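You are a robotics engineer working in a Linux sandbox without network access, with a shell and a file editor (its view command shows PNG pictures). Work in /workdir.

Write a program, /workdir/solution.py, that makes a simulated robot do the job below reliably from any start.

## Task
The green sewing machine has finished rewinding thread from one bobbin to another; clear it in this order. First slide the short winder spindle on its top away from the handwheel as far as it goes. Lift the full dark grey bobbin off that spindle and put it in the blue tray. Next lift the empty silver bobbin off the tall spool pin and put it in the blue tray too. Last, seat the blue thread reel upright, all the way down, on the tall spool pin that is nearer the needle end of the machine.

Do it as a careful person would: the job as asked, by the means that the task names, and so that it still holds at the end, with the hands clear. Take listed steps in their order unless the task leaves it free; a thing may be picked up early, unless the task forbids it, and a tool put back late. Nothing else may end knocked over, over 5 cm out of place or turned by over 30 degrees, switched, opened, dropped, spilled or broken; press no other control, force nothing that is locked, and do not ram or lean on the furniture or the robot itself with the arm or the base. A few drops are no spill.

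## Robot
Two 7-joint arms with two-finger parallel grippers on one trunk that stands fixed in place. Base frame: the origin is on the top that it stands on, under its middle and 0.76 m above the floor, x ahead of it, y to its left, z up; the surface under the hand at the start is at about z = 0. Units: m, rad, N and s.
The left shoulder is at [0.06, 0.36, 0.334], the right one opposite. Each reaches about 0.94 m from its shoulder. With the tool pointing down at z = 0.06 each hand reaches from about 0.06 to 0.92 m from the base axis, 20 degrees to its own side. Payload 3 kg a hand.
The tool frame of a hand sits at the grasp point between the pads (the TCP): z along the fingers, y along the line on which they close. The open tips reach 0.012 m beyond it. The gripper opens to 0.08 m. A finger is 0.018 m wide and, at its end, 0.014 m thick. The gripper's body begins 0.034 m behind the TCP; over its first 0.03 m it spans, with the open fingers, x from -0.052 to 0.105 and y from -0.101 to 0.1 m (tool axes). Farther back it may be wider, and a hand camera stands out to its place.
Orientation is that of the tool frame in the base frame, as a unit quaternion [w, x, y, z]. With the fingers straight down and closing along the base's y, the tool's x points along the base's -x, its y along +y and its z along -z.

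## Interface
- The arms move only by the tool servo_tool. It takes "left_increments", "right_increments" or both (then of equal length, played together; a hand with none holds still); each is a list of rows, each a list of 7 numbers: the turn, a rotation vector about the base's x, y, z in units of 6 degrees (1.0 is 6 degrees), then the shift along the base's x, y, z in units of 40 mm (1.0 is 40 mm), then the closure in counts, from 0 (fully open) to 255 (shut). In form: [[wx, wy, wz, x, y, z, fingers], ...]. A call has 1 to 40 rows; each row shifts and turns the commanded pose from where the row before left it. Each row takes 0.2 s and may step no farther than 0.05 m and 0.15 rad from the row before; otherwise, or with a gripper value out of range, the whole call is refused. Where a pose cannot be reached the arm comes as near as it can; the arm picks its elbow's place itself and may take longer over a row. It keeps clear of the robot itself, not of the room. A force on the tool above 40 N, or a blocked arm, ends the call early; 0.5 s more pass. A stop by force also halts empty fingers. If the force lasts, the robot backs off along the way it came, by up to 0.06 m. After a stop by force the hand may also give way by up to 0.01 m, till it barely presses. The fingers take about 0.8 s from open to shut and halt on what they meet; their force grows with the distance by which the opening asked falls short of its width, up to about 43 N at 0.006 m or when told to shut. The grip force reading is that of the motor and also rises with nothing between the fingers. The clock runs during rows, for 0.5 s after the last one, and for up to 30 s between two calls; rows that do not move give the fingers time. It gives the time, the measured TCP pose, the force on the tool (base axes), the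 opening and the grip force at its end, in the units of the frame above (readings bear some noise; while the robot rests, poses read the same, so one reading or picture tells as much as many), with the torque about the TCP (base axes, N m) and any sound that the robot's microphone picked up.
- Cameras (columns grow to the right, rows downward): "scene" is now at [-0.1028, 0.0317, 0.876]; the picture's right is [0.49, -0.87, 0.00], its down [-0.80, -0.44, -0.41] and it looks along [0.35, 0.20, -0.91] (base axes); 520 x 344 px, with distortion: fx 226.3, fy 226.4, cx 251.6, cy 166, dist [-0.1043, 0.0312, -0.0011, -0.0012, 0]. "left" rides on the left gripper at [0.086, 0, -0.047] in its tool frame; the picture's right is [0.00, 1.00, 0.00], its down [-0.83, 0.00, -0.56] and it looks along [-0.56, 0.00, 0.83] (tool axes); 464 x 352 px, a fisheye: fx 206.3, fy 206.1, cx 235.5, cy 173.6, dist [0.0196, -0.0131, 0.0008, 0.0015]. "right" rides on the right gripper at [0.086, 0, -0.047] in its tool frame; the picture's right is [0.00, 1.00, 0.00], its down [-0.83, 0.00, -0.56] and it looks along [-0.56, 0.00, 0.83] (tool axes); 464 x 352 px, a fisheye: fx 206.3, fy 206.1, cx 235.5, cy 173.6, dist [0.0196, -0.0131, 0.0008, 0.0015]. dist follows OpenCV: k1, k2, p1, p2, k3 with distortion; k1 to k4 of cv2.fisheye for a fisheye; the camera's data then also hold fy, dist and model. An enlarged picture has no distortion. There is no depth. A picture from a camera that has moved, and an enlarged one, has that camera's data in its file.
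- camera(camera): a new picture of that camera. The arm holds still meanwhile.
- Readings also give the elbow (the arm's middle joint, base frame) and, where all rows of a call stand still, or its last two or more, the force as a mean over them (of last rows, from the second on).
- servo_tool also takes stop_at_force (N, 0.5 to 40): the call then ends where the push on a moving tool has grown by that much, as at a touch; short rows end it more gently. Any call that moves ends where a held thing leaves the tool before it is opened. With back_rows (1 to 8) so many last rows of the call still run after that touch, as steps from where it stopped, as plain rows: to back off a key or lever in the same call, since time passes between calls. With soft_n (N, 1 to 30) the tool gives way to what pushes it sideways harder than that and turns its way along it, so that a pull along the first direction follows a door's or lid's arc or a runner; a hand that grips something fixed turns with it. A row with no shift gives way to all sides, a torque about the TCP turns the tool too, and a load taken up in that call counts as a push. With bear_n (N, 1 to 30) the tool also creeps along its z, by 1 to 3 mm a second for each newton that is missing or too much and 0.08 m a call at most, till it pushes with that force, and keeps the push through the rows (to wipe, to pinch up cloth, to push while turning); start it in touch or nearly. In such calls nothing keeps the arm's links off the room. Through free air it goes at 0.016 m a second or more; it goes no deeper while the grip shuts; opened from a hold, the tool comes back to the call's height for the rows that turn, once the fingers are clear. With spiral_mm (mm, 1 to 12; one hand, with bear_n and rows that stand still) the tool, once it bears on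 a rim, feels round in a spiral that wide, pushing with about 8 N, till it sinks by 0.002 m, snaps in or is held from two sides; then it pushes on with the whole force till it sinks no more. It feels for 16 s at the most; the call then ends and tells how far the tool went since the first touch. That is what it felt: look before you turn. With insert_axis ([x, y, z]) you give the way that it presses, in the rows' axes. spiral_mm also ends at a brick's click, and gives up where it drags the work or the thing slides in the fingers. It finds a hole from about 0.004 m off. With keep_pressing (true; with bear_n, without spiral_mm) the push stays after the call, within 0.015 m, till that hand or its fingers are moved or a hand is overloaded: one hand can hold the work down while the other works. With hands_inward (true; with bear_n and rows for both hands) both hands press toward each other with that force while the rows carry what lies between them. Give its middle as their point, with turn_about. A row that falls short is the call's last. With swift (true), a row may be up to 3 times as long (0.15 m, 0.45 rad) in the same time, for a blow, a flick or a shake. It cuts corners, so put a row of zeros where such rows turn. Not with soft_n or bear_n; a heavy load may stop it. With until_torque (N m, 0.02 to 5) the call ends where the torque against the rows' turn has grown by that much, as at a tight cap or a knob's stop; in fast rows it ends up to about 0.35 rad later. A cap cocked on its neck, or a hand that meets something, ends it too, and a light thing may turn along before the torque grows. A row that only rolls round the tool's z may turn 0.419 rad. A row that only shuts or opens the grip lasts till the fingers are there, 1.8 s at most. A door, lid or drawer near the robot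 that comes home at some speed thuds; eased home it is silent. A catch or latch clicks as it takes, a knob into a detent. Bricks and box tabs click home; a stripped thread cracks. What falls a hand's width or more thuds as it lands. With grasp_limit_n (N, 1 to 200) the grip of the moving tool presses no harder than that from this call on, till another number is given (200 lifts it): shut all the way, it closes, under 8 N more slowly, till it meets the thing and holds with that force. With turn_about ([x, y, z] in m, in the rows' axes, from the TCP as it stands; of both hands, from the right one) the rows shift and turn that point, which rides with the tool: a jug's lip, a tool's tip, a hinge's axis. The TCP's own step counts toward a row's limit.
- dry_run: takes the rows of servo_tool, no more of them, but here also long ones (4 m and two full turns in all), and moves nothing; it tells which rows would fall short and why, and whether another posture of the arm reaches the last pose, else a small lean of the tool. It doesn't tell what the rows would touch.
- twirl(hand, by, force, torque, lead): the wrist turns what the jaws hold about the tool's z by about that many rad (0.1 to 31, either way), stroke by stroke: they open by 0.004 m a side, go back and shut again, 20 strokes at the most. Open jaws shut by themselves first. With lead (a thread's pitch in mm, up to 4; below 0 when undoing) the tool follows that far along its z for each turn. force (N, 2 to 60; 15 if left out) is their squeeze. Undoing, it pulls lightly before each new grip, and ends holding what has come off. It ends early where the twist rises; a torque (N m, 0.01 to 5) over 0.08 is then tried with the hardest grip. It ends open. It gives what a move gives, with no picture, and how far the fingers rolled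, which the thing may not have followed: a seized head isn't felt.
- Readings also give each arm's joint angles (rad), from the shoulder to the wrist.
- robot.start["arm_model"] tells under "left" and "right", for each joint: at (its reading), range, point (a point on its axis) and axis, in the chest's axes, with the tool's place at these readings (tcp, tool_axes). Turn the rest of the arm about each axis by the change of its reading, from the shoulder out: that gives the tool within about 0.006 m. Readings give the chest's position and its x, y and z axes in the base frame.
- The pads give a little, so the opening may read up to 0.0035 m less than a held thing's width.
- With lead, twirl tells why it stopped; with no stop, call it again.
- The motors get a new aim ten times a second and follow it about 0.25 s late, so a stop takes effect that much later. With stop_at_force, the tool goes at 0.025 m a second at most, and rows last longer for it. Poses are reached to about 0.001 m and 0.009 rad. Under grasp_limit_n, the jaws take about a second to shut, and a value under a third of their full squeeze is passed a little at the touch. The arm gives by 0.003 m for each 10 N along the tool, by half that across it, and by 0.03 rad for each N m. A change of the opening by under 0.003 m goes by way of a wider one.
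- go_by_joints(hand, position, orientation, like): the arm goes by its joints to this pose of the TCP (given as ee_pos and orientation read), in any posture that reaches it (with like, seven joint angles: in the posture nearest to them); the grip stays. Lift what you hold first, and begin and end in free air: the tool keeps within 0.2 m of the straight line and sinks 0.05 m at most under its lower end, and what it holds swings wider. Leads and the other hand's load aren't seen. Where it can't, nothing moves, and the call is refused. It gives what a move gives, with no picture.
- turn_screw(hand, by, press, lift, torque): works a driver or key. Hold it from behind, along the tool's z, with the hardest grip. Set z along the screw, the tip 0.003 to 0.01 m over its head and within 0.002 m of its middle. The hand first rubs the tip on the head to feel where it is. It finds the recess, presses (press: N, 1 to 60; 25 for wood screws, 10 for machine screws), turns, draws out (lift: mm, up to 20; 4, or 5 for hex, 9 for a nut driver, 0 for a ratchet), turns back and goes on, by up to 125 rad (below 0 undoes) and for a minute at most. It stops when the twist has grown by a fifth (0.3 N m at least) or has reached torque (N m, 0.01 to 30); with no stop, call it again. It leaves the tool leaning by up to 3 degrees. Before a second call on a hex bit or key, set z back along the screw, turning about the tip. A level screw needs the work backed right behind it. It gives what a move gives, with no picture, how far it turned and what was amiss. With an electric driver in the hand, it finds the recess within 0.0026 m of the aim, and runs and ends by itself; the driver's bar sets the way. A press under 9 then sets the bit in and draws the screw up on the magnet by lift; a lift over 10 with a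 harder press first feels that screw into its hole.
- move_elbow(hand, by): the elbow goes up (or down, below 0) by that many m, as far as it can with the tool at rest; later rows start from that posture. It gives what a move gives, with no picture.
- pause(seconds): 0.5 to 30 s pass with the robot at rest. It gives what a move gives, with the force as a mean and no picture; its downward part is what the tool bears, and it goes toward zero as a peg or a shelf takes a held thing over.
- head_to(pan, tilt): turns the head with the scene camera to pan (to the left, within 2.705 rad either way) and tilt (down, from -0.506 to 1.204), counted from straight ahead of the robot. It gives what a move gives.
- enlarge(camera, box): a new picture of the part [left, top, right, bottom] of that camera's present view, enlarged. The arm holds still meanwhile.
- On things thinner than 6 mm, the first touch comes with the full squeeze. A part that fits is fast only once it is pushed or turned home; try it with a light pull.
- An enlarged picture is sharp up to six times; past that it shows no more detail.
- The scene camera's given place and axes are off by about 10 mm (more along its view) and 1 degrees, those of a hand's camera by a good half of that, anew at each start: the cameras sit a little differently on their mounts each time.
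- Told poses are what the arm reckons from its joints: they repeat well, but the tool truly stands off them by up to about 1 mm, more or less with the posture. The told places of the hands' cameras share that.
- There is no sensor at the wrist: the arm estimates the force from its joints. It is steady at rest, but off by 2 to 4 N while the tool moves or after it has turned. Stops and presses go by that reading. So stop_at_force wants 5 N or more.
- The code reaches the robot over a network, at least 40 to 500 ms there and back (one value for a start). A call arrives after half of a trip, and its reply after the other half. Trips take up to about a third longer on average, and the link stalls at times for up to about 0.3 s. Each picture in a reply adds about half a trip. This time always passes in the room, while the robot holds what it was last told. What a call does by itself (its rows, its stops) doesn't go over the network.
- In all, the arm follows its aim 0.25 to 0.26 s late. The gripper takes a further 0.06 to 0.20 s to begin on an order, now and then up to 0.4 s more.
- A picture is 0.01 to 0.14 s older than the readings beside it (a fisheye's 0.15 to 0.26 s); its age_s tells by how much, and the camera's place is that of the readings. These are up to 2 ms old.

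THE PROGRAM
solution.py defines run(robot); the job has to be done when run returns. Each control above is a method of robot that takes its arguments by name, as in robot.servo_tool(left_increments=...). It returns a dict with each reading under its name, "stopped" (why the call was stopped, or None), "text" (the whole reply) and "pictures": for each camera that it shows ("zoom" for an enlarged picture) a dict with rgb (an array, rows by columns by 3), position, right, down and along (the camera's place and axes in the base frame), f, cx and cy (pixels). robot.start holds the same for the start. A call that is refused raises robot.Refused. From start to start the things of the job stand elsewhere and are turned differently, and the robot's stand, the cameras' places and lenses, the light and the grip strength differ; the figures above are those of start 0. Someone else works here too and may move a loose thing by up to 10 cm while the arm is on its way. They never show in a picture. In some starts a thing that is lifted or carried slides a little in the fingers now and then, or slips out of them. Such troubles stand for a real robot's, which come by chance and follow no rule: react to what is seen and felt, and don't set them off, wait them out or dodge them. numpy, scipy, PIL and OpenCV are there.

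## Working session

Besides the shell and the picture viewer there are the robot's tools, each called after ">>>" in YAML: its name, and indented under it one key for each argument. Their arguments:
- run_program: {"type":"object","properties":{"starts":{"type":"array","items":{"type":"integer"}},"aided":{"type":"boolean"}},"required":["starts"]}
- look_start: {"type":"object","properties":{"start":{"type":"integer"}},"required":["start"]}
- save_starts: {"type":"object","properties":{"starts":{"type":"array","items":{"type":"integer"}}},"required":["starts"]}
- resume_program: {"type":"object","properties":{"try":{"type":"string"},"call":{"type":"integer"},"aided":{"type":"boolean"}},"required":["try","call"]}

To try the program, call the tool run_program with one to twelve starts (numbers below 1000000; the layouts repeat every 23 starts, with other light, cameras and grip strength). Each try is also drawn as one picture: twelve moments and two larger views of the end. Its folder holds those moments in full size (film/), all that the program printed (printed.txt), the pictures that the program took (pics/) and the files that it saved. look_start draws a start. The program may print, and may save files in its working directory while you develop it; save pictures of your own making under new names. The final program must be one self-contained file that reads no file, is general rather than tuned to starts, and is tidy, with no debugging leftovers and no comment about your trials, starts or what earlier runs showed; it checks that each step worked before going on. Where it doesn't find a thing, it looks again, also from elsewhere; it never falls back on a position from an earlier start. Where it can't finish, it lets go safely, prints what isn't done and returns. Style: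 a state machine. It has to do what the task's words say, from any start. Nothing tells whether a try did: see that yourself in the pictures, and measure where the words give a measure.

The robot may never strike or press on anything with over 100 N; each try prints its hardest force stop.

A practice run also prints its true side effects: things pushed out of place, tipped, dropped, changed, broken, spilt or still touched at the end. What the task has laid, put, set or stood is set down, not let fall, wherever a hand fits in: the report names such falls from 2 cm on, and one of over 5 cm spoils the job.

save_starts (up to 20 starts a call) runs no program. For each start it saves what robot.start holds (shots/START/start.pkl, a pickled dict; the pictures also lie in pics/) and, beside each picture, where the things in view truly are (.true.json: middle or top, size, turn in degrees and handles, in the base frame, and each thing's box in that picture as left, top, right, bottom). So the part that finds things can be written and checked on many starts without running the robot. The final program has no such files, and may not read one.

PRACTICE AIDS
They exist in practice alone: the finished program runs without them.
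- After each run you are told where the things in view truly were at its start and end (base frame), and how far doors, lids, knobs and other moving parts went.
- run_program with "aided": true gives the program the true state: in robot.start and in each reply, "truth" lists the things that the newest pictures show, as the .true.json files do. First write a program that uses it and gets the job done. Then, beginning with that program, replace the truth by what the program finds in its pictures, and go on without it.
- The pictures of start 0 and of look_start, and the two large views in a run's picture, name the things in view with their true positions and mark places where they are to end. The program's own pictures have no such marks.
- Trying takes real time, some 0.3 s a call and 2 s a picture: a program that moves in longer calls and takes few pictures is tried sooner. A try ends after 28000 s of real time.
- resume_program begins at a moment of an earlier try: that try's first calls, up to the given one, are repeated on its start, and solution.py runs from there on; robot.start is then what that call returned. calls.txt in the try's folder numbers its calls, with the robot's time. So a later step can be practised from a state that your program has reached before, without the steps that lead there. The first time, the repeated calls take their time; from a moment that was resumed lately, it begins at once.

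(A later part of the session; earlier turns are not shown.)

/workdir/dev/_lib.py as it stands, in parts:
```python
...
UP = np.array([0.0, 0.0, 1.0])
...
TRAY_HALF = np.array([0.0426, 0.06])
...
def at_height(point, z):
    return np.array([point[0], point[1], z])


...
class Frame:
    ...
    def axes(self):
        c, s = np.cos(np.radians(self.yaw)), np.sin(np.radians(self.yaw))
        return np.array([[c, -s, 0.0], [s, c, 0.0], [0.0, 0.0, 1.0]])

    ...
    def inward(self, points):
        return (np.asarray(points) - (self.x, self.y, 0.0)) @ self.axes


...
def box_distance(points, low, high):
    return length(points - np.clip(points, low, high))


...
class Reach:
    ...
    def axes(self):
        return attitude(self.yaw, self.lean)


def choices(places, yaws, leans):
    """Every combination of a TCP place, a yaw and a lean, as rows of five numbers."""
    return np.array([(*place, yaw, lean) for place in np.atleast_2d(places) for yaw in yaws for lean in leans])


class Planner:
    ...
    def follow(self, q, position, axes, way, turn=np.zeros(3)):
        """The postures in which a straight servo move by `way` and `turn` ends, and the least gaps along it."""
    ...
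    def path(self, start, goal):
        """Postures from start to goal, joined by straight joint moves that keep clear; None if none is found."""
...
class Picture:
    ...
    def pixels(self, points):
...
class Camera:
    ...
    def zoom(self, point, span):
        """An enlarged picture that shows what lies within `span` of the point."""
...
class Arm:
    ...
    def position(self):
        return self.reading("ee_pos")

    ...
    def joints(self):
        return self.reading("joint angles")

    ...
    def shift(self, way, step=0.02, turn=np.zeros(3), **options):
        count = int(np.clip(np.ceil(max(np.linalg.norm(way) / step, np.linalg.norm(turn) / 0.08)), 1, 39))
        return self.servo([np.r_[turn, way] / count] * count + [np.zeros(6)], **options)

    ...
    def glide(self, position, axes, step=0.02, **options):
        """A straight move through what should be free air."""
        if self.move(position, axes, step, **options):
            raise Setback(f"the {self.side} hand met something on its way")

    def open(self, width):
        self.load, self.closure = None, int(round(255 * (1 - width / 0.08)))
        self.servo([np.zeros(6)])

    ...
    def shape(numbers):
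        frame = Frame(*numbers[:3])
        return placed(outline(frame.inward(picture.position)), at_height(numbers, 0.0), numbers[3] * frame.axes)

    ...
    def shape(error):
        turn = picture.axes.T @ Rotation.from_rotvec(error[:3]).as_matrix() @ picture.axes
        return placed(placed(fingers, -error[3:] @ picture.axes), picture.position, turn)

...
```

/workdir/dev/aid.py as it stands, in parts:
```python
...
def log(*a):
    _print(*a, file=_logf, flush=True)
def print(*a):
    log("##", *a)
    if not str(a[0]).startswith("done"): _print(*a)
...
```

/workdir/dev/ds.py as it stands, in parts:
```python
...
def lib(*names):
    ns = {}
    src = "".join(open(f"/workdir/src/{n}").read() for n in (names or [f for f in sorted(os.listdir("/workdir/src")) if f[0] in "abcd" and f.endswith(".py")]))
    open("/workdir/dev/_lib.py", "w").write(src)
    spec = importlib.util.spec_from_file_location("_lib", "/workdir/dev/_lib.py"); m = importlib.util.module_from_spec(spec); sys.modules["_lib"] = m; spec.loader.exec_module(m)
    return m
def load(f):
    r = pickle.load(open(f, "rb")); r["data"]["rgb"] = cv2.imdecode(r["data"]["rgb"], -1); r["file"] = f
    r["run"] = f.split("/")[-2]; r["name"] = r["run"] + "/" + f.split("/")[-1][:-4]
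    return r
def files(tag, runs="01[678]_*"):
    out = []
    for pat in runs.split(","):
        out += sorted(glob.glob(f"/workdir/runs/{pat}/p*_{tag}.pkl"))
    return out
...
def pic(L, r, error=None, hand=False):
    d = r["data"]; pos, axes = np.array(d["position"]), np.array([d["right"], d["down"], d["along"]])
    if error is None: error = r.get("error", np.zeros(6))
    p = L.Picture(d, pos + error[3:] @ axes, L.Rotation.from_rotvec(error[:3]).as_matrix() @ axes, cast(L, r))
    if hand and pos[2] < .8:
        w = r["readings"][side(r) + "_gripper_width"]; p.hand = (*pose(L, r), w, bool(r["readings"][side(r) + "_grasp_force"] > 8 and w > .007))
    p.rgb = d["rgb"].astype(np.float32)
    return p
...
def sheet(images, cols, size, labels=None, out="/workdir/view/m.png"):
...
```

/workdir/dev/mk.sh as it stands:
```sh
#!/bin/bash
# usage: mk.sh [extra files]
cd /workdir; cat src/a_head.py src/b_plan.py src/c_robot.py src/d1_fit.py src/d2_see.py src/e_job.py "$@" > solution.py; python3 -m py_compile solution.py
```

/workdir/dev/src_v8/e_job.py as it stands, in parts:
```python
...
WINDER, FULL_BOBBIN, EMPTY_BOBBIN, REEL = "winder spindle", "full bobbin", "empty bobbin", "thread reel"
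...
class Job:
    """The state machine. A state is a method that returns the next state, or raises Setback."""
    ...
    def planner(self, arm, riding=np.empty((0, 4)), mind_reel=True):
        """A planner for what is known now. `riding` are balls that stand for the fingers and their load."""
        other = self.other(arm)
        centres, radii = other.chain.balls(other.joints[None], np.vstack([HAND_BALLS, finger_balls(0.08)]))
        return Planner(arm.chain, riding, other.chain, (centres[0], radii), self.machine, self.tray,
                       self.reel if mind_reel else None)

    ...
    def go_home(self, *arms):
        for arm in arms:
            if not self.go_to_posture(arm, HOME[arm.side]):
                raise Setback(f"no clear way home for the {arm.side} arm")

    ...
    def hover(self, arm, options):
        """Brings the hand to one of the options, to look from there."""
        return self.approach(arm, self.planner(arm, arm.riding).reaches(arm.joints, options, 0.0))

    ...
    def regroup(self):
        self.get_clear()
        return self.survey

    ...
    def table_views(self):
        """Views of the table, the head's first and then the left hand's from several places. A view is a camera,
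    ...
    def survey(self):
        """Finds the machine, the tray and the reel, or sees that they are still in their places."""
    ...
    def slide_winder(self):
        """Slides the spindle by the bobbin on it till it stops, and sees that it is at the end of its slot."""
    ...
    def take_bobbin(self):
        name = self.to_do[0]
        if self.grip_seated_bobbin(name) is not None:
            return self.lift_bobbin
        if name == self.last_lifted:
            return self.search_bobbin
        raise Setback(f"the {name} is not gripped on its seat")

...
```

```bash
cd /workdir && cat > dev/edgedata.py <<'E'


# ---- practice only: stand both bobbins on edge somewhere and take pictures of them (needs aided)
def _stand_on_edge(job, rng):
    arm = job.left
    for _ in range(30):
        spot = np.array([rng.uniform(.1, .5), rng.uniform(-.2, .2), 0.06])
        if box_distance(job.tray.inward(spot)[:2], -TRAY_HALF, TRAY_HALF) < 0.03 and rng.random() < .8: continue
        if job.hover(arm, choices(spot, rng.uniform(-180, 180, 2), [-45])): break
    arm.open(0.04); arm.shift(0.08 * UP)
def _strays(job):
    out = {}
    for th in job.link.readings.get("truth") or []:
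        if "bobbin" in th["name"] and th["name"] in ("bobbin", "empty bobbin") and th["centre"][2] < 0.03 and th["centre"][2] > -0.01:
            out[tuple(np.round(th["centre"][:2], 2))] = th
    return out
def run(robot):
    job = Job(robot); job.survey()
    arm, rng = job.left, np.random.default_rng()
    try:
        job.slide_winder()(); _stand_on_edge(job, rng)
    except Setback as e:
        print("setback", e); job.regroup()
    try:
        job.to_do = [EMPTY_BOBBIN, REEL]; job.take_bobbin()(); _stand_on_edge(job, rng)
    except Setback as e:
        print("setback", e); job.regroup()
    job.go_home(arm)
    known = {}
    def far(camera, c): camera.zoom(c, 0.03)
    def near(camera, c): camera.zoom(c, 0.06)
    def close(camera, c): camera.zoom(c, 0.03)
    for view in job.table_views():
        now = _strays(job); known.update(now)
        for th in now.values(): far(view[0], np.array(th["centre"]))
    for th in known.values():
        print("TRUE", th["name"], th["centre"], th["yaw"], th.get("tilt"))
        c = np.array(th["centre"])
        for _ in range(2):
            try:
                yaw = rng.uniform(-150, 10)
                if job.hover(arm, choices(at_height(c, 0.097), [yaw - 20, yaw, yaw + 20], [40])):
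                    arm.open(0.04); near(arm.camera, c)
                    if job.planner(arm).follow(arm.joints[None], arm.position[None], arm.axes[None], -0.06 * UP[None])[1].min() > 0.003:
                        arm.glide(arm.position - 0.06 * UP, arm.axes); close(arm.camera, c); arm.glide(arm.position + 0.06 * UP, arm.axes)
            except Setback as e:
                log("setback", e)
E
dev/mk.sh dev/aid.py dev/edgedata.py
```

```text
(no output)
```

>>> run_program:
  starts: [1,2,4,5,6,7,8,9]
  aided: true

```text
start 1: the program ran to its end; ended at 207 s after 147 calls; force stops 0; side effects: bobbin grey tipped; bobbin grey was dropped, not set down; picture: runs/057_start1/film.png
truly, at the start (base frame, m): bobbin middle [0.362, 0.179, 0.287], turned 0.0 degrees; blue bobbin tray top [0.23, 0.02, 0.003], turned 85.0 degrees; empty bobbin middle [0.39, 0.352, 0.285], turned 0.0 degrees; thread reel middle [0.312, 0.087, 0.028], turned 102.0 degrees; green sewing machine left spool pin top [0.39, 0.352, 0.279], turned -90.0 degrees; green sewing machine carry grip middle [0.368, 0.288, 0.28], turned to -0.0 degrees (shut 0.0, open 90.0); green sewing machine tension dial middle [0.315, 0.383, 0.228], turned to 60.0 degrees (shut 0.0, open 180.0); green sewing machine stitch length slider middle [0.314, 0.229, 0.223], slid to 0.022 (shut 0.0, open 0.033); green sewing machine handwheel middle [0.37, 0.137, 0.218], turned to -0.0 degrees (shut 0.0, open 360.0); green sewing machine middle [0.367, 0.336, 0.172], turned -90.0 degrees
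truly, at the end (base frame, m): green sewing machine bobbin winder middle [0.362, 0.19, 0.278], slid to 0.0 (shut 0.0, open 0.011); bobbin middle [0.378, -0.066, 0.006], turned -100.0 degrees; blue bobbin tray top [0.23, 0.02, 0.003], turned 85.0 degrees; empty bobbin middle [0.175, 0.121, 0.006], turned -151.0 degrees; thread reel middle [0.312, 0.087, 0.028], turned 102.0 degrees; green sewing machine left spool pin top [0.39, 0.352, 0.279], turned -90.0 degrees; green sewing machine reverse lever middle [0.309, 0.168, 0.102], slid to -0.0 (shut 0.0, open 0.012); bobbin tray middle [0.23, 0.02, 0.011], turned 85.0 degrees; bobbin middle [0.215, -0.005, 0.01], turned 0.0 degrees; green sewing machine stitch dial middle [0.31, 0.224, 0.135], turned to 0.0 degrees (shut 0.0, open 250.0); green sewing machine power switch middle [0.337, 0.136, 0.032], slid to 0.0 (shut 0.0, open 0.008); green sewing machine stitch length slider middle [0.314, 0.229, 0.223], slid to 0.022 (shut 0.0, open 0.033); green sewing machine handwheel middle [0.37, 0.137, 0.218], turned to 0.0 degrees (shut 0.0, open 360.0); green sewing machine middle [0.367, 0.336, 0.172], turned -90.0 degrees; green sewing machine winder shaft middle [0.362, 0.19, 0.283], turned to 9.6 degrees (shut 0.0, open 360.0); green sewing machine carry grip middle [0.368, 0.288, 0.28], turned to -0.0 degrees (shut 0.0, open 90.0)
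truly, parts that move: green sewing machine carry grip turns from 0 (shut) to 90 (open) degrees: -0 at the start, -0 to -0 on the way, -0 at the end; green sewing machine tension dial turns from 0 (shut) to 180 (open) degrees: 60 at the start, 60 to 60 on the way, 60 at the end; green sewing machine stitch length slider slides from 0 (shut) to 33 (open) mm: 22 at the start, 22 to 22 on the way, 22 at the end; green sewing machine handwheel turns from 0 (shut) to 360 (open) degrees: -0 at the start, -0 to -0 on the way, 0 at the end; green sewing machine stitch dial turns from 0 (shut) to 250 (open) degrees: 0 at the start, 0 to 0 on the way, 0 at the end; green sewing machine reverse lever slides from 0 (shut) to 12 (open) mm: -0 at the start, -0 to -0 on the way, -0 at the end; green sewing machine bobbin cover slides from 0 (shut) to 27 (open) mm: 0 at the start, 0 to 0 on the way, 0 at the end; green sewing machine bobbin winder slides from 0 (shut) to 11 (open) mm: 11 at the start, -0 to 11 on the way, 0 at the end
TRUE bobbin [0.378, -0.066, 0.006] -100.0 180
TRUE empty bobbin [0.175, 0.121, 0.006] -151.0 0

start 2: the program ran to its end; ended at 179 s after 138 calls; force stops 0; side effects: bobbin bare tipped; picture: runs/057_start2/film.png
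truly, at the start (base frame, m): bobbin middle [0.362, 0.129, 0.287], turned 0.0 degrees; blue bobbin tray top [0.23, -0.03, 0.003], turned 85.0 degrees; empty bobbin middle [0.39, 0.302, 0.285], turned 0.0 degrees; thread reel middle [0.243, 0.238, 0.028], turned -73.0 degrees; green sewing machine left spool pin top [0.39, 0.302, 0.279], turned -90.0 degrees; green sewing machine carry grip middle [0.368, 0.238, 0.28], turned to -0.0 degrees (shut 0.0, open 90.0); green sewing machine tension dial middle [0.315, 0.333, 0.228], turned to 60.0 degrees (shut 0.0, open 180.0); green sewing machine handwheel middle [0.37, 0.087, 0.218], turned to -0.0 degrees (shut 0.0, open 360.0); green sewing machine stitch length slider middle [0.314, 0.179, 0.223], slid to 0.022 (shut 0.0, open 0.033); green sewing machine presser foot lever middle [0.433, 0.392, 0.151], turned to 70.0 degrees (shut 0.0, open 70.0); green sewing machine middle [0.367, 0.286, 0.172], turned -90.0 degrees; green sewing machine presser foot middle [0.36, 0.394, 0.111], slid to 0.007 (shut 0.0, open 0.007)
truly, at the end (base frame, m): green sewing machine bobbin winder middle [0.362, 0.14, 0.278], slid to 0.0 (shut 0.0, open 0.011); bobbin middle [0.17, 0.113, 0.006], turned -14.0 degrees; blue bobbin tray top [0.23, -0.03, 0.003], turned 85.0 degrees; empty bobbin middle [0.417, -0.069, 0.01], turned 28.0 degrees; thread reel middle [0.243, 0.238, 0.028], turned -73.0 degrees; green sewing machine left spool pin top [0.39, 0.302, 0.279], turned -90.0 degrees; green machine cord middle [0.467, -0.05, 0.015]; green sewing machine plug middle [0.578, -0.08, 0.1], turned -90.0 degrees; green sewing machine handwheel middle [0.37, 0.087, 0.218], turned to 0.0 degrees (shut 0.0, open 360.0); bobbin tray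 middle [0.23, -0.03, 0.011], turned 85.0 degrees; iron plug middle [0.578, -0.22, 0.1], turned -90.0 degrees; green sewing machine reverse lever middle [0.309, 0.118, 0.102], slid to -0.0 (shut 0.0, open 0.012); bobbin middle [0.215, -0.055, 0.01], turned 0.0 degrees; cotton cloth middle [0.304, -0.286, 0.017], its own corners [[0.191, -0.403, 0.017], [0.407, -0.402, 0.017], [0.408, -0.182, 0.017], [0.192, -0.183, 0.017]], 100% lying open; pressing board middle [0.3, -0.29, 0.008], turned 0.0 degrees; green sewing machine stitch dial middle [0.31, 0.174, 0.135], turned to 0.0 degrees (shut 0.0, open 250.0)
truly, parts that move: green sewing machine carry grip turns from 0 (shut) to 90 (open) degrees: -0 at the start, -0 to -0 on the way, -0 at the end; green sewing machine tension dial turns from 0 (shut) to 180 (open) degrees: 60 at the start, 60 to 60 on the way, 60 at the end; green sewing machine handwheel turns from 0 (shut) to 360 (open) degrees: -0 at the start, -0 to -0 on the way, 0 at the end; green sewing machine stitch length slider slides from 0 (shut) to 33 (open) mm: 22 at the start, 22 to 22 on the way, 22 at the end; green sewing machine presser foot lever turns from 0 (shut) to 70 (open) degrees: 70 at the start, 69.9 to 70 on the way, 69.9 at the end; green sewing machine presser foot slides from 0 (shut) to 7 (open) mm: 7 at the start, 7 to 7 on the way, 7 at the end; green sewing machine stitch dial turns from 0 (shut) to 250 (open) degrees: 0 at the start, 0 to 0 on the way, 0 at the end; green sewing machine reverse lever slides from 0 (shut) to 12 (open) mm: -0 at the start, -0 to -0 on the way, -0 at the end
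TRUE bobbin [0.17, 0.113, 0.006] -14.0 0
TRUE empty bobbin [0.417, -0.069, 0.01] 28.0 90

start 4: the program ran to its end; ended at 213 s after 125 calls; force stops 0; side effects: none; picture: runs/057_start4/film.png
truly, at the start (base frame, m): bobbin middle [0.362, 0.179, 0.287], turned 0.0 degrees; blue bobbin tray top [0.23, 0.02, 0.003], turned 85.0 degrees; empty bobbin middle [0.39, 0.352, 0.285], turned 0.0 degrees; thread reel middle [0.356, 0.073, 0.028], turned -147.0 degrees; green sewing machine left spool pin top [0.39, 0.352, 0.279], turned -90.0 degrees; green sewing machine handwheel middle [0.37, 0.137, 0.218], turned to -0.0 degrees (shut 0.0, open 360.0); green sewing machine carry grip middle [0.368, 0.288, 0.28], turned to -0.0 degrees (shut 0.0, open 90.0); green sewing machine stitch length slider middle [0.314, 0.229, 0.223], slid to 0.022 (shut 0.0, open 0.033); green sewing machine tension dial middle [0.315, 0.383, 0.228], turned to 60.0 degrees (shut 0.0, open 180.0); green sewing machine run button middle [0.318, 0.383, 0.203], slid to -0.0 (shut 0.0, open 0.003); green sewing machine stitch dial middle [0.31, 0.224, 0.135], turned to 0.0 degrees (shut 0.0, open 250.0); green sewing machine reverse lever middle [0.309, 0.168, 0.102], slid to -0.0 (shut 0.0, open 0.012)
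truly, at the end (base frame, m): green sewing machine bobbin winder middle [0.362, 0.19, 0.278], slid to 0.0 (shut 0.0, open 0.011); bobbin middle [0.458, -0.149, 0.006], turned 86.0 degrees; blue bobbin tray top [0.23, 0.02, 0.003], turned 85.0 degrees; empty bobbin middle [0.247, -0.133, 0.024], turned 77.0 degrees; thread reel middle [0.356, 0.073, 0.028], turned -147.0 degrees; green sewing machine left spool pin top [0.39, 0.352, 0.279], turned -90.0 degrees; cotton cloth middle [0.304, -0.236, 0.017], its own corners [[0.191, -0.353, 0.017], [0.407, -0.352, 0.017], [0.408, -0.132, 0.017], [0.192, -0.133, 0.017]], 100% lying open; pressing board middle [0.3, -0.24, 0.008], turned 0.0 degrees; bobbin middle [0.215, -0.005, 0.01], turned 0.0 degrees; bobbin tray middle [0.23, 0.02, 0.011], turned 85.0 degrees; green machine cord middle [0.467, 0.0, 0.015]; green sewing machine reverse lever middle [0.309, 0.168, 0.102], slid to -0.0 (shut 0.0, open 0.012); green sewing machine handwheel middle [0.37, 0.137, 0.218], turned to -0.0 degrees (shut 0.0, open 360.0); iron plug middle [0.578, -0.17, 0.1], turned -90.0 degrees; green sewing machine plug middle [0.578, -0.03, 0.1], turned -90.0 degrees; iron cord middle [0.53, -0.341, 0.02]
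truly, parts that move: green sewing machine handwheel turns from 0 (shut) to 360 (open) degrees: -0 at the start, -0 to -0 on the way, -0 at the end; green sewing machine carry grip turns from 0 (shut) to 90 (open) degrees: -0 at the start, -0 to -0 on the way, -0 at the end; green sewing machine stitch length slider slides from 0 (shut) to 33 (open) mm: 22 at the start, 22 to 22 on the way, 22 at the end; green sewing machine tension dial turns from 0 (shut) to 180 (open) degrees: 60 at the start, 60 to 60 on the way, 60 at the end; green sewing machine run button slides from 0 (shut) to 3 (open) mm: -0 at the start, -0 to -0 on the way, -0 at the end; green sewing machine stitch dial turns from 0 (shut) to 250 (open) degrees: 0 at the start, 0 to 0 on the way, 0 at the end; green sewing machine reverse lever slides from 0 (shut) to 12 (open) mm: -0 at the start, -0 to -0 on the way, -0 at the end; green sewing machine presser foot slides from 0 (shut) to 7 (open) mm: 7 at the start, 7 to 7 on the way, 7 at the end
TRUE bobbin [0.458, -0.149, 0.006] 86.0 0
TRUE empty bobbin [0.247, -0.133, 0.024] 77.0 0

start 5: the program ran to its end; ended at 164 s after 141 calls; force stops 0; side effects: bobbin grey tipped; bobbin bare tipped; bobbin bare was dropped, not set down; picture: runs/057_start5/film.png
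truly, at the start (base frame, m): bobbin middle [0.362, 0.129, 0.287], turned 0.0 degrees; blue bobbin tray top [0.23, -0.03, 0.003], turned 85.0 degrees; empty bobbin middle [0.39, 0.302, 0.285], turned 0.0 degrees; thread reel middle [0.252, 0.097, 0.028], turned -129.0 degrees; green sewing machine left spool pin top [0.39, 0.302, 0.279], turned -90.0 degrees; green sewing machine handwheel middle [0.37, 0.087, 0.218], turned to -0.0 degrees (shut 0.0, open 360.0); green sewing machine carry grip middle [0.368, 0.238, 0.28], turned to -0.0 degrees (shut 0.0, open 90.0); green sewing machine stitch length slider middle [0.314, 0.179, 0.223], slid to 0.022 (shut 0.0, open 0.033); green sewing machine tension dial middle [0.315, 0.333, 0.228], turned to 60.0 degrees (shut 0.0, open 180.0); green sewing machine stitch dial middle [0.31, 0.174, 0.135], turned to 0.0 degrees (shut 0.0, open 250.0); green sewing machine reverse lever middle [0.309, 0.118, 0.102], slid to -0.0 (shut 0.0, open 0.012); green sewing machine middle [0.367, 0.286, 0.172], turned -90.0 degrees
truly, at the end (base frame, m): green sewing machine bobbin winder middle [0.362, 0.14, 0.278], slid to 0.0 (shut 0.0, open 0.011); bobbin middle [0.271, -0.107, 0.009], turned -94.0 degrees; blue bobbin tray top [0.23, -0.029, 0.003], turned 86.0 degrees; empty bobbin middle [0.336, -0.02, 0.009], turned -130.0 degrees; thread reel middle [0.252, 0.097, 0.028], turned -129.0 degrees; green sewing machine left spool pin top [0.39, 0.302, 0.279], turned -90.0 degrees; bobbin tray middle [0.23, -0.029, 0.011], turned 86.0 degrees; green sewing machine reverse lever middle [0.309, 0.118, 0.102], slid to -0.0 (shut 0.0, open 0.012); bobbin middle [0.215, -0.055, 0.01], turned 1.0 degrees; green machine cord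 middle [0.467, -0.05, 0.015]; green sewing machine handwheel middle [0.37, 0.087, 0.218], turned to -0.0 degrees (shut 0.0, open 360.0); green sewing machine stitch dial middle [0.31, 0.174, 0.135], turned to 0.0 degrees (shut 0.0, open 250.0); green sewing machine stitch length slider middle [0.314, 0.179, 0.223], slid to 0.022 (shut 0.0, open 0.033); green sewing machine plug middle [0.578, -0.08, 0.1], turned -90.0 degrees; green sewing machine winder shaft middle [0.362, 0.14, 0.283], turned to 7.0 degrees (shut 0.0, open 360.0); green sewing machine middle [0.367, 0.286, 0.172], turned -90.0 degrees
truly, parts that move: green sewing machine handwheel turns from 0 (shut) to 360 (open) degrees: -0 at the start, -0 to -0 on the way, -0 at the end; green sewing machine carry grip turns from 0 (shut) to 90 (open) degrees: -0 at the start, -0 to -0 on the way, -0 at the end; green sewing machine stitch length slider slides from 0 (shut) to 33 (open) mm: 22 at the start, 22 to 22 on the way, 22 at the end; green sewing machine tension dial turns from 0 (shut) to 180 (open) degrees: 60 at the start, 60 to 60 on the way, 60 at the end; green sewing machine stitch dial turns from 0 (shut) to 250 (open) degrees: 0 at the start, 0 to 0 on the way, 0 at the end; green sewing machine reverse lever slides from 0 (shut) to 12 (open) mm: -0 at the start, -0 to -0 on the way, -0 at the end; green sewing machine bobbin cover slides from 0 (shut) to 27 (open) mm: 0 at the start, 0 to 0 on the way, 0 at the end; green sewing machine bobbin winder slides from 0 (shut) to 11 (open) mm: 11 at the start, -0 to 11 on the way, 0 at the end
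TRUE bobbin [0.271, -0.107, 0.009] -94.0 90
TRUE empty bobbin [0.336, -0.02, 0.009] -130.0 90

start 6: the program ran to its end; ended at 174 s after 133 calls; force stops 0; side effects: bobbin grey tipped; picture: runs/057_start6/film.png
truly, at the start (base frame, m): bobbin middle [0.362, 0.129, 0.287], turned 0.0 degrees; blue bobbin tray top [0.23, -0.03, 0.003], turned 85.0 degrees; empty bobbin middle [0.39, 0.302, 0.285], turned 0.0 degrees; thread reel middle [0.191, 0.078, 0.028], turned 143.0 degrees; green sewing machine left spool pin top [0.39, 0.302, 0.279], turned -90.0 degrees; green sewing machine carry grip middle [0.368, 0.238, 0.28], turned to -0.0 degrees (shut 0.0, open 90.0); green sewing machine tension dial middle [0.315, 0.333, 0.228], turned to 60.0 degrees (shut 0.0, open 180.0); green sewing machine handwheel middle [0.37, 0.087, 0.218], turned to -0.0 degrees (shut 0.0, open 360.0); green sewing machine stitch length slider middle [0.314, 0.179, 0.223], slid to 0.022 (shut 0.0, open 0.033)
truly, at the end (base frame, m): green sewing machine bobbin winder middle [0.362, 0.14, 0.278], slid to 0.0 (shut 0.0, open 0.011); blue bobbin tray top [0.23, -0.03, 0.003], turned 85.0 degrees; empty bobbin middle [0.374, -0.027, 0.006], turned -36.0 degrees; thread reel middle [0.191, 0.078, 0.028], turned 143.0 degrees; green sewing machine left spool pin top [0.39, 0.302, 0.279], turned -90.0 degrees; green machine cord middle [0.467, -0.05, 0.015]; green sewing machine reverse lever middle [0.309, 0.118, 0.102], slid to -0.0 (shut 0.0, open 0.012); green sewing machine handwheel middle [0.37, 0.087, 0.218], turned to -0.0 degrees (shut 0.0, open 360.0); bobbin tray middle [0.23, -0.03, 0.011], turned 85.0 degrees; bobbin middle [0.215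, -0.055, 0.01], turned 0.0 degrees; green sewing machine plug middle [0.578, -0.08, 0.1], turned -90.0 degrees; green sewing machine stitch dial middle [0.31, 0.174, 0.135], turned to 0.0 degrees (shut 0.0, open 250.0); green sewing machine stitch length slider middle [0.314, 0.179, 0.223], slid to 0.022 (shut 0.0, open 0.033); green sewing machine winder shaft middle [0.362, 0.14, 0.283], turned to -16.0 degrees (shut 0.0, open 360.0); iron plug middle [0.578, -0.22, 0.1], turned -90.0 degrees; cotton cloth middle [0.304, -0.286, 0.017], its own corners [[0.191, -0.403, 0.017], [0.407, -0.402, 0.017], [0.408, -0.182, 0.017], [0.192, -0.183, 0.017]], 100% lying open
truly, parts that move: green sewing machine carry grip turns from 0 (shut) to 90 (open) degrees: -0 at the start, -0 to -0 on the way, -0 at the end; green sewing machine tension dial turns from 0 (shut) to 180 (open) degrees: 60 at the start, 60 to 60 on the way, 60 at the end; green sewing machine handwheel turns from 0 (shut) to 360 (open) degrees: -0 at the start, -0 to -0 on the way, -0 at the end; green sewing machine stitch length slider slides from 0 (shut) to 33 (open) mm: 22 at the start, 22 to 22 on the way, 22 at the end; green sewing machine presser foot slides from 0 (shut) to 7 (open) mm: 7 at the start, 7 to 7 on the way, 7 at the end; green sewing machine stitch dial turns from 0 (shut) to 250 (open) degrees: 0 at the start, 0 to 0 on the way, 0 at the end; green sewing machine bobbin cover slides from 0 (shut) to 27 (open) mm: 0 at the start, 0 to 0 on the way, 0 at the end; green sewing machine reverse lever slides from 0 (shut) to 12 (open) mm: -0 at the start, -0 to -0 on the way, -0 at the end
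TRUE bobbin [0.448, -0.078, 0.009] 140.0 90
TRUE empty bobbin [0.374, -0.027, 0.006] -36.0 0

start 7: the program ran to its end; ended at 168 s after 108 calls; force stops 0; side effects: bobbin bare tipped; bobbin grey on the floor; picture: runs/057_start7/film.png
truly, at the start (base frame, m): bobbin middle [0.362, 0.229, 0.287], turned 0.0 degrees; blue bobbin tray top [0.23, 0.07, 0.003], turned 85.0 degrees; empty bobbin middle [0.39, 0.402, 0.285], turned 0.0 degrees; thread reel middle [0.203, 0.194, 0.028], turned -51.0 degrees; green sewing machine left spool pin top [0.39, 0.402, 0.279], turned -90.0 degrees; green sewing machine handwheel middle [0.37, 0.187, 0.218], turned to -0.0 degrees (shut 0.0, open 360.0); green sewing machine carry grip middle [0.368, 0.338, 0.28], turned to -0.0 degrees (shut 0.0, open 90.0); green sewing machine tension dial middle [0.315, 0.433, 0.228], turned to 60.0 degrees (shut 0.0, open 180.0); green sewing machine stitch length slider middle [0.314, 0.279, 0.223], slid to 0.022 (shut 0.0, open 0.033)
truly, at the end (base frame, m): green sewing machine bobbin winder middle [0.362, 0.24, 0.278], slid to 0.0 (shut 0.0, open 0.011); blue bobbin tray top [0.23, 0.07, 0.003], turned 85.0 degrees; empty bobbin middle [0.327, -0.033, 0.006], turned 3.0 degrees; thread reel middle [0.203, 0.194, 0.028], turned -51.0 degrees; green sewing machine left spool pin top [0.39, 0.402, 0.279], turned -90.0 degrees; bobbin middle [0.215, 0.045, 0.01], turned 0.0 degrees; bobbin tray middle [0.23, 0.07, 0.011], turned 85.0 degrees; cotton cloth middle [0.304, -0.186, 0.017], its own corners [[0.191, -0.303, 0.017], [0.407, -0.302, 0.017], [0.408, -0.082, 0.017], [0.192, -0.083, 0.017]], 100% lying open; green machine cord middle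 [0.467, 0.05, 0.015]; pressing board middle [0.3, -0.19, 0.008], turned 0.0 degrees; green sewing machine plug middle [0.578, 0.02, 0.1], turned -90.0 degrees; green sewing machine reverse lever middle [0.309, 0.218, 0.102], slid to -0.0 (shut 0.0, open 0.012); green sewing machine handwheel middle [0.37, 0.187, 0.218], turned to -0.0 degrees (shut 0.0, open 360.0); iron plug middle [0.578, -0.12, 0.1], turned -90.0 degrees; green sewing machine stitch dial middle [0.31, 0.274, 0.135], turned to 0.0 degrees (shut 0.0, open 250.0); green sewing machine winder shaft middle [0.362, 0.24, 0.283], turned to 20.0 degrees (shut 0.0, open 360.0)
truly, parts that move: green sewing machine handwheel turns from 0 (shut) to 360 (open) degrees: -0 at the start, -0 to -0 on the way, -0 at the end; green sewing machine carry grip turns from 0 (shut) to 90 (open) degrees: -0 at the start, -0 to -0 on the way, -0 at the end; green sewing machine tension dial turns from 0 (shut) to 180 (open) degrees: 60 at the start, 60 to 60 on the way, 60 at the end; green sewing machine stitch length slider slides from 0 (shut) to 33 (open) mm: 22 at the start, 22 to 22 on the way, 22 at the end; green sewing machine stitch dial turns from 0 (shut) to 250 (open) degrees: 0 at the start, 0 to 0 on the way, 0 at the end; green sewing machine reverse lever slides from 0 (shut) to 12 (open) mm: -0 at the start, -0 to -0 on the way, -0 at the end; green sewing machine bobbin cover slides from 0 (shut) to 27 (open) mm: 0 at the start, 0 to 0 on the way, 0 at the end; green sewing machine bobbin winder slides from 0 (shut) to 11 (open) mm: 11 at the start, -0 to 11 on the way, 0 at the end
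setback the full bobbin is no longer between the fingers
TRUE empty bobbin [0.327, -0.033, 0.006] 3.0 180

start 8: the program ran to its end; ended at 213 s after 134 calls; force stops 0; side effects: bobbin grey tipped; bobbin bare tipped; picture: runs/057_start8/film.png
truly, at the start (base frame, m): bobbin middle [0.362, 0.129, 0.287], turned 0.0 degrees; blue bobbin tray top [0.23, -0.03, 0.003], turned 85.0 degrees; empty bobbin middle [0.39, 0.302, 0.285], turned 0.0 degrees; thread reel middle [0.086, 0.093, 0.028], turned -35.0 degrees; green sewing machine left spool pin top [0.39, 0.302, 0.279], turned -90.0 degrees; green sewing machine carry grip middle [0.368, 0.238, 0.28], turned to -0.0 degrees (shut 0.0, open 90.0); green sewing machine tension dial middle [0.315, 0.333, 0.228], turned to 60.0 degrees (shut 0.0, open 180.0); green sewing machine handwheel middle [0.37, 0.087, 0.218], turned to -0.0 degrees (shut 0.0, open 360.0); green sewing machine stitch length slider middle [0.314, 0.179, 0.223], slid to 0.022 (shut 0.0, open 0.033)
truly, at the end (base frame, m): green sewing machine bobbin winder middle [0.362, 0.14, 0.278], slid to 0.0 (shut 0.0, open 0.011); bobbin middle [0.254, -0.118, 0.006], turned 114.0 degrees; blue bobbin tray top [0.23, -0.031, 0.003], turned 85.0 degrees; empty bobbin middle [0.341, -0.114, 0.006], turned -135.0 degrees; thread reel middle [0.086, 0.093, 0.028], turned -35.0 degrees; green sewing machine left spool pin top [0.39, 0.302, 0.279], turned -90.0 degrees; green machine cord middle [0.467, -0.05, 0.015]; bobbin middle [0.215, -0.056, 0.01], turned 0.0 degrees; bobbin tray middle [0.23, -0.031, 0.011], turned 85.0 degrees; cotton cloth middle [0.304, -0.286, 0.017], its own corners [[0.191, -0.403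, 0.017], [0.407, -0.402, 0.017], [0.408, -0.182, 0.017], [0.192, -0.183, 0.017]], 100% lying open; pressing board middle [0.3, -0.29, 0.008], turned 0.0 degrees; green sewing machine power switch middle [0.337, 0.086, 0.032], slid to 0.0 (shut 0.0, open 0.008); green sewing machine plug middle [0.578, -0.08, 0.1], turned -90.0 degrees; green sewing machine reverse lever middle [0.309, 0.118, 0.102], slid to -0.0 (shut 0.0, open 0.012); green sewing machine handwheel middle [0.37, 0.087, 0.218], turned to 0.0 degrees (shut 0.0, open 360.0); iron plug middle [0.578, -0.22, 0.1], turned -90.0 degrees
truly, parts that move: green sewing machine carry grip turns from 0 (shut) to 90 (open) degrees: -0 at the start, -0 to -0 on the way, -0 at the end; green sewing machine tension dial turns from 0 (shut) to 180 (open) degrees: 60 at the start, 60 to 60 on the way, 60 at the end; green sewing machine handwheel turns from 0 (shut) to 360 (open) degrees: -0 at the start, -0 to -0 on the way, 0 at the end; green sewing machine stitch length slider slides from 0 (shut) to 33 (open) mm: 22 at the start, 22 to 22 on the way, 22 at the end; green sewing machine presser foot slides from 0 (shut) to 7 (open) mm: 7 at the start, 7 to 7 on the way, 7 at the end; green sewing machine stitch dial turns from 0 (shut) to 250 (open) degrees: 0 at the start, 0 to 0 on the way, 0 at the end; green sewing machine reverse lever slides from 0 (shut) to 12 (open) mm: -0 at the start, -0 to -0 on the way, -0 at the end; green sewing machine bobbin cover slides from 0 (shut) to 27 (open) mm: 0 at the start, 0 to 0 on the way, 0 at the end
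TRUE bobbin [0.254, -0.118, 0.006] 114.0 180
TRUE empty bobbin [0.341, -0.114, 0.006] -135.0 180

start 9: the program ran to its end; ended at 214 s after 139 calls; force stops 0; side effects: bobbin grey tipped; bobbin bare tipped; picture: runs/057_start9/film.png
truly, at the start (base frame, m): bobbin middle [0.362, 0.279, 0.287], turned 0.0 degrees; blue bobbin tray top [0.23, 0.12, 0.003], turned 85.0 degrees; empty bobbin middle [0.39, 0.452, 0.285], turned 0.0 degrees; thread reel middle [0.044, 0.129, 0.028], turned -27.0 degrees; green sewing machine left spool pin top [0.39, 0.452, 0.279], turned -90.0 degrees; green sewing machine carry grip middle [0.368, 0.388, 0.28], turned to -0.0 degrees (shut 0.0, open 90.0); green sewing machine tension dial middle [0.315, 0.483, 0.228], turned to 60.0 degrees (shut 0.0, open 180.0); green sewing machine handwheel middle [0.37, 0.237, 0.218], turned to -0.0 degrees (shut 0.0, open 360.0); green sewing machine run button middle [0.318, 0.483, 0.203], slid to -0.0 (shut 0.0, open 0.003); green sewing machine stitch length slider middle [0.314, 0.329, 0.223], slid to 0.022 (shut 0.0, open 0.033)
truly, at the end (base frame, m): green sewing machine bobbin winder middle [0.362, 0.29, 0.278], slid to 0.0 (shut 0.0, open 0.011); bobbin middle [0.358, 0.032, 0.006], turned -83.0 degrees; blue bobbin tray top [0.23, 0.12, 0.003], turned 85.0 degrees; empty bobbin middle [0.267, -0.168, 0.026], turned -8.0 degrees; thread reel middle [0.044, 0.129, 0.028], turned -27.0 degrees; green sewing machine left spool pin top [0.39, 0.452, 0.279], turned -90.0 degrees; bobbin middle [0.215, 0.095, 0.01], turned 0.0 degrees; bobbin tray middle [0.23, 0.12, 0.011], turned 85.0 degrees; green sewing machine reverse lever middle [0.309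, 0.268, 0.102], slid to -0.0 (shut 0.0, open 0.012); green sewing machine power switch middle [0.337, 0.236, 0.032], slid to 0.0 (shut 0.0, open 0.008); green sewing machine handwheel middle [0.37, 0.237, 0.218], turned to -0.0 degrees (shut 0.0, open 360.0); green sewing machine stitch dial middle [0.31, 0.324, 0.135], turned to 0.0 degrees (shut 0.0, open 250.0); cotton cloth middle [0.304, -0.136, 0.017], its own corners [[0.191, -0.253, 0.017], [0.407, -0.252, 0.017], [0.408, -0.032, 0.017], [0.192, -0.033, 0.017]], 100% lying open; green machine cord middle [0.467, 0.1, 0.015]; pressing board middle [0.3, -0.14, 0.008], turned 0.0 degrees; green sewing machine stitch length slider middle [0.314, 0.329, 0.223], slid to 0.022 (shut 0.0, open 0.033)
truly, parts that move: green sewing machine carry grip turns from 0 (shut) to 90 (open) degrees: -0 at the start, -0 to -0 on the way, -0 at the end; green sewing machine tension dial turns from 0 (shut) to 180 (open) degrees: 60 at the start, 60 to 60 on the way, 60 at the end; green sewing machine handwheel turns from 0 (shut) to 360 (open) degrees: -0 at the start, -0 to -0 on the way, -0 at the end; green sewing machine run button slides from 0 (shut) to 3 (open) mm: -0 at the start, -0 to -0 on the way, -0 at the end; green sewing machine stitch length slider slides from 0 (shut) to 33 (open) mm: 22 at the start, 22 to 22 on the way, 22 at the end; green sewing machine stitch dial turns from 0 (shut) to 250 (open) degrees: 0 at the start, 0 to 0 on the way, 0 at the end; green sewing machine reverse lever slides from 0 (shut) to 12 (open) mm: -0 at the start, -0 to -0 on the way, -0 at the end; green sewing machine bobbin cover slides from 0 (shut) to 27 (open) mm: 0 at the start, 0 to 0 on the way, 0 at the end
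TRUE bobbin [0.358, 0.032, 0.006] -83.0 180
TRUE empty bobbin [0.267, -0.168, 0.026] -8.0 90
TRUE bobbin [0.215, 0.095, 0.01] 0.0 0
```

```bash
cd /workdir && python - <<'E'
import sys; sys.path.insert(0,'dev')
from ds import *
rs=[load(f) for tag in ("far","near","close") for f in files(tag,"057_start5,057_start6,057_start9,057_start2")]
def tgt(r):
    L=None
    d=r['data']; pos=np.array(d['position']); al=np.array(d['along'])
    best=None
    for th in r['readings'].get('truth') or []:
        if th['name'] in('bobbin','empty bobbin'):
            v=np.array(th['centre'])-pos; a=np.arccos(v@al/np.linalg.norm(v))
            if best is None or a<best[0]: best=(a,th)
    return best
sel=[]
for r in rs:
    b=tgt(r)
    if b and b[1].get('tilt')==90 and b[0]<0.1: sel.append((r,b[1]))
print(len(sel))
ims=[]
for r,th in sel:
    im=r['data']['rgb']; h,w=im.shape[:2]; k=min(h,w)//4 if 'close' not in r['name'] else min(h,w)//3
    ims.append(im[h//2-k:h//2+k,w//2-k:w//2+k])
sheet(ims,8,190,[r['name'][9:]+th['name'][:1] for r,th in sel])
E
```

```text
2
```

View /workdir/view/m.png

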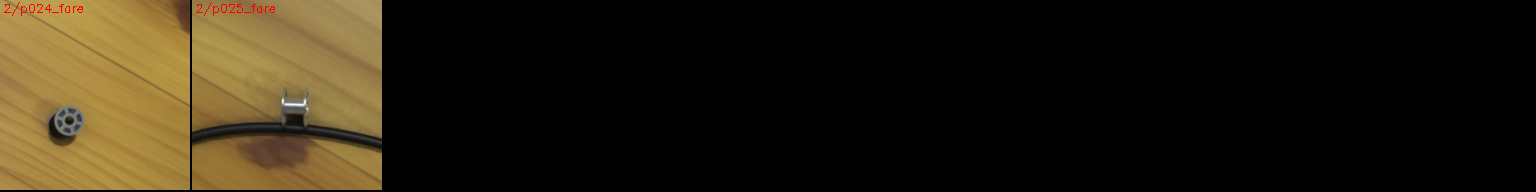

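```bash
cd /workdir && cat > dev/strays.py <<'E'
"""pictures of stray bobbins, with truth"""
import sys, re, ast; sys.path.insert(0,'/workdir/dev')
from ds import *
EXTRA = {"052_start1002": [("empty", [0.353, -0.021, 0.009], 90)], "053_start1008": [("empty", [0.418, 0.074, 0.009], 90)],
         "055_start303": [("empty", [0.377, 0.061, 0.006], 180)], "056_start51": [("empty", [0.457, 0.256, 0.009], 90)], "054_start3": []}
def truths(run):
    if run in EXTRA: return [(n, np.array(c), t) for n, c, t in EXTRA[run]]
    out = []
    for l in open(f"/workdir/runs/{run}/printed.txt"):
        m = re.match(r"TRUE (.*) (\[.*\]) (\S+) (\S+)", l)
        if m:
            c = np.array(ast.literal_eval(m[2]))
            if abs(c[2] - 0.01) < 1e-6 and int(m[4]) == 0: continue
            out.append(("empty" if "empty" in m[1] else "full", c, int(m[4])))
    return out
def picture(L, r):
    p = pic(L, r); p.hand = r.get("hand"); return p
def closeups(L, runs, tags=("far", "near", "close", "run")):
    for tag in tags:
        for f in files(tag, runs):
            r = load(f); p = picture(L, r)
            for n, c, t in truths(r["run"]):
                if length_(p.pixels(c) - p.size / 2) < p.size.min() * .2: yield r, p, n, c, t
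def length_(v): return np.linalg.norm(v)
E
python - <<'E'
import sys; sys.path.insert(0,'/workdir/dev')
from strays import *
L=lib()
ims,labs=[],[]
for r,p,n,c,t in closeups(L,"057_*,056_*"):
    if t!=90: continue
    u=p.pixels(c).astype(int); k=int(p.data['f']*0.022/np.linalg.norm(c-p.position))
    ims.append(p.rgb[max(u[1]-k,0):u[1]+k,max(u[0]-k,0):u[0]+k]); labs.append(r['name'][9:]+n[0])
print(len(ims)); sheet(ims,10,150,labs)
E
```

```text
53
```

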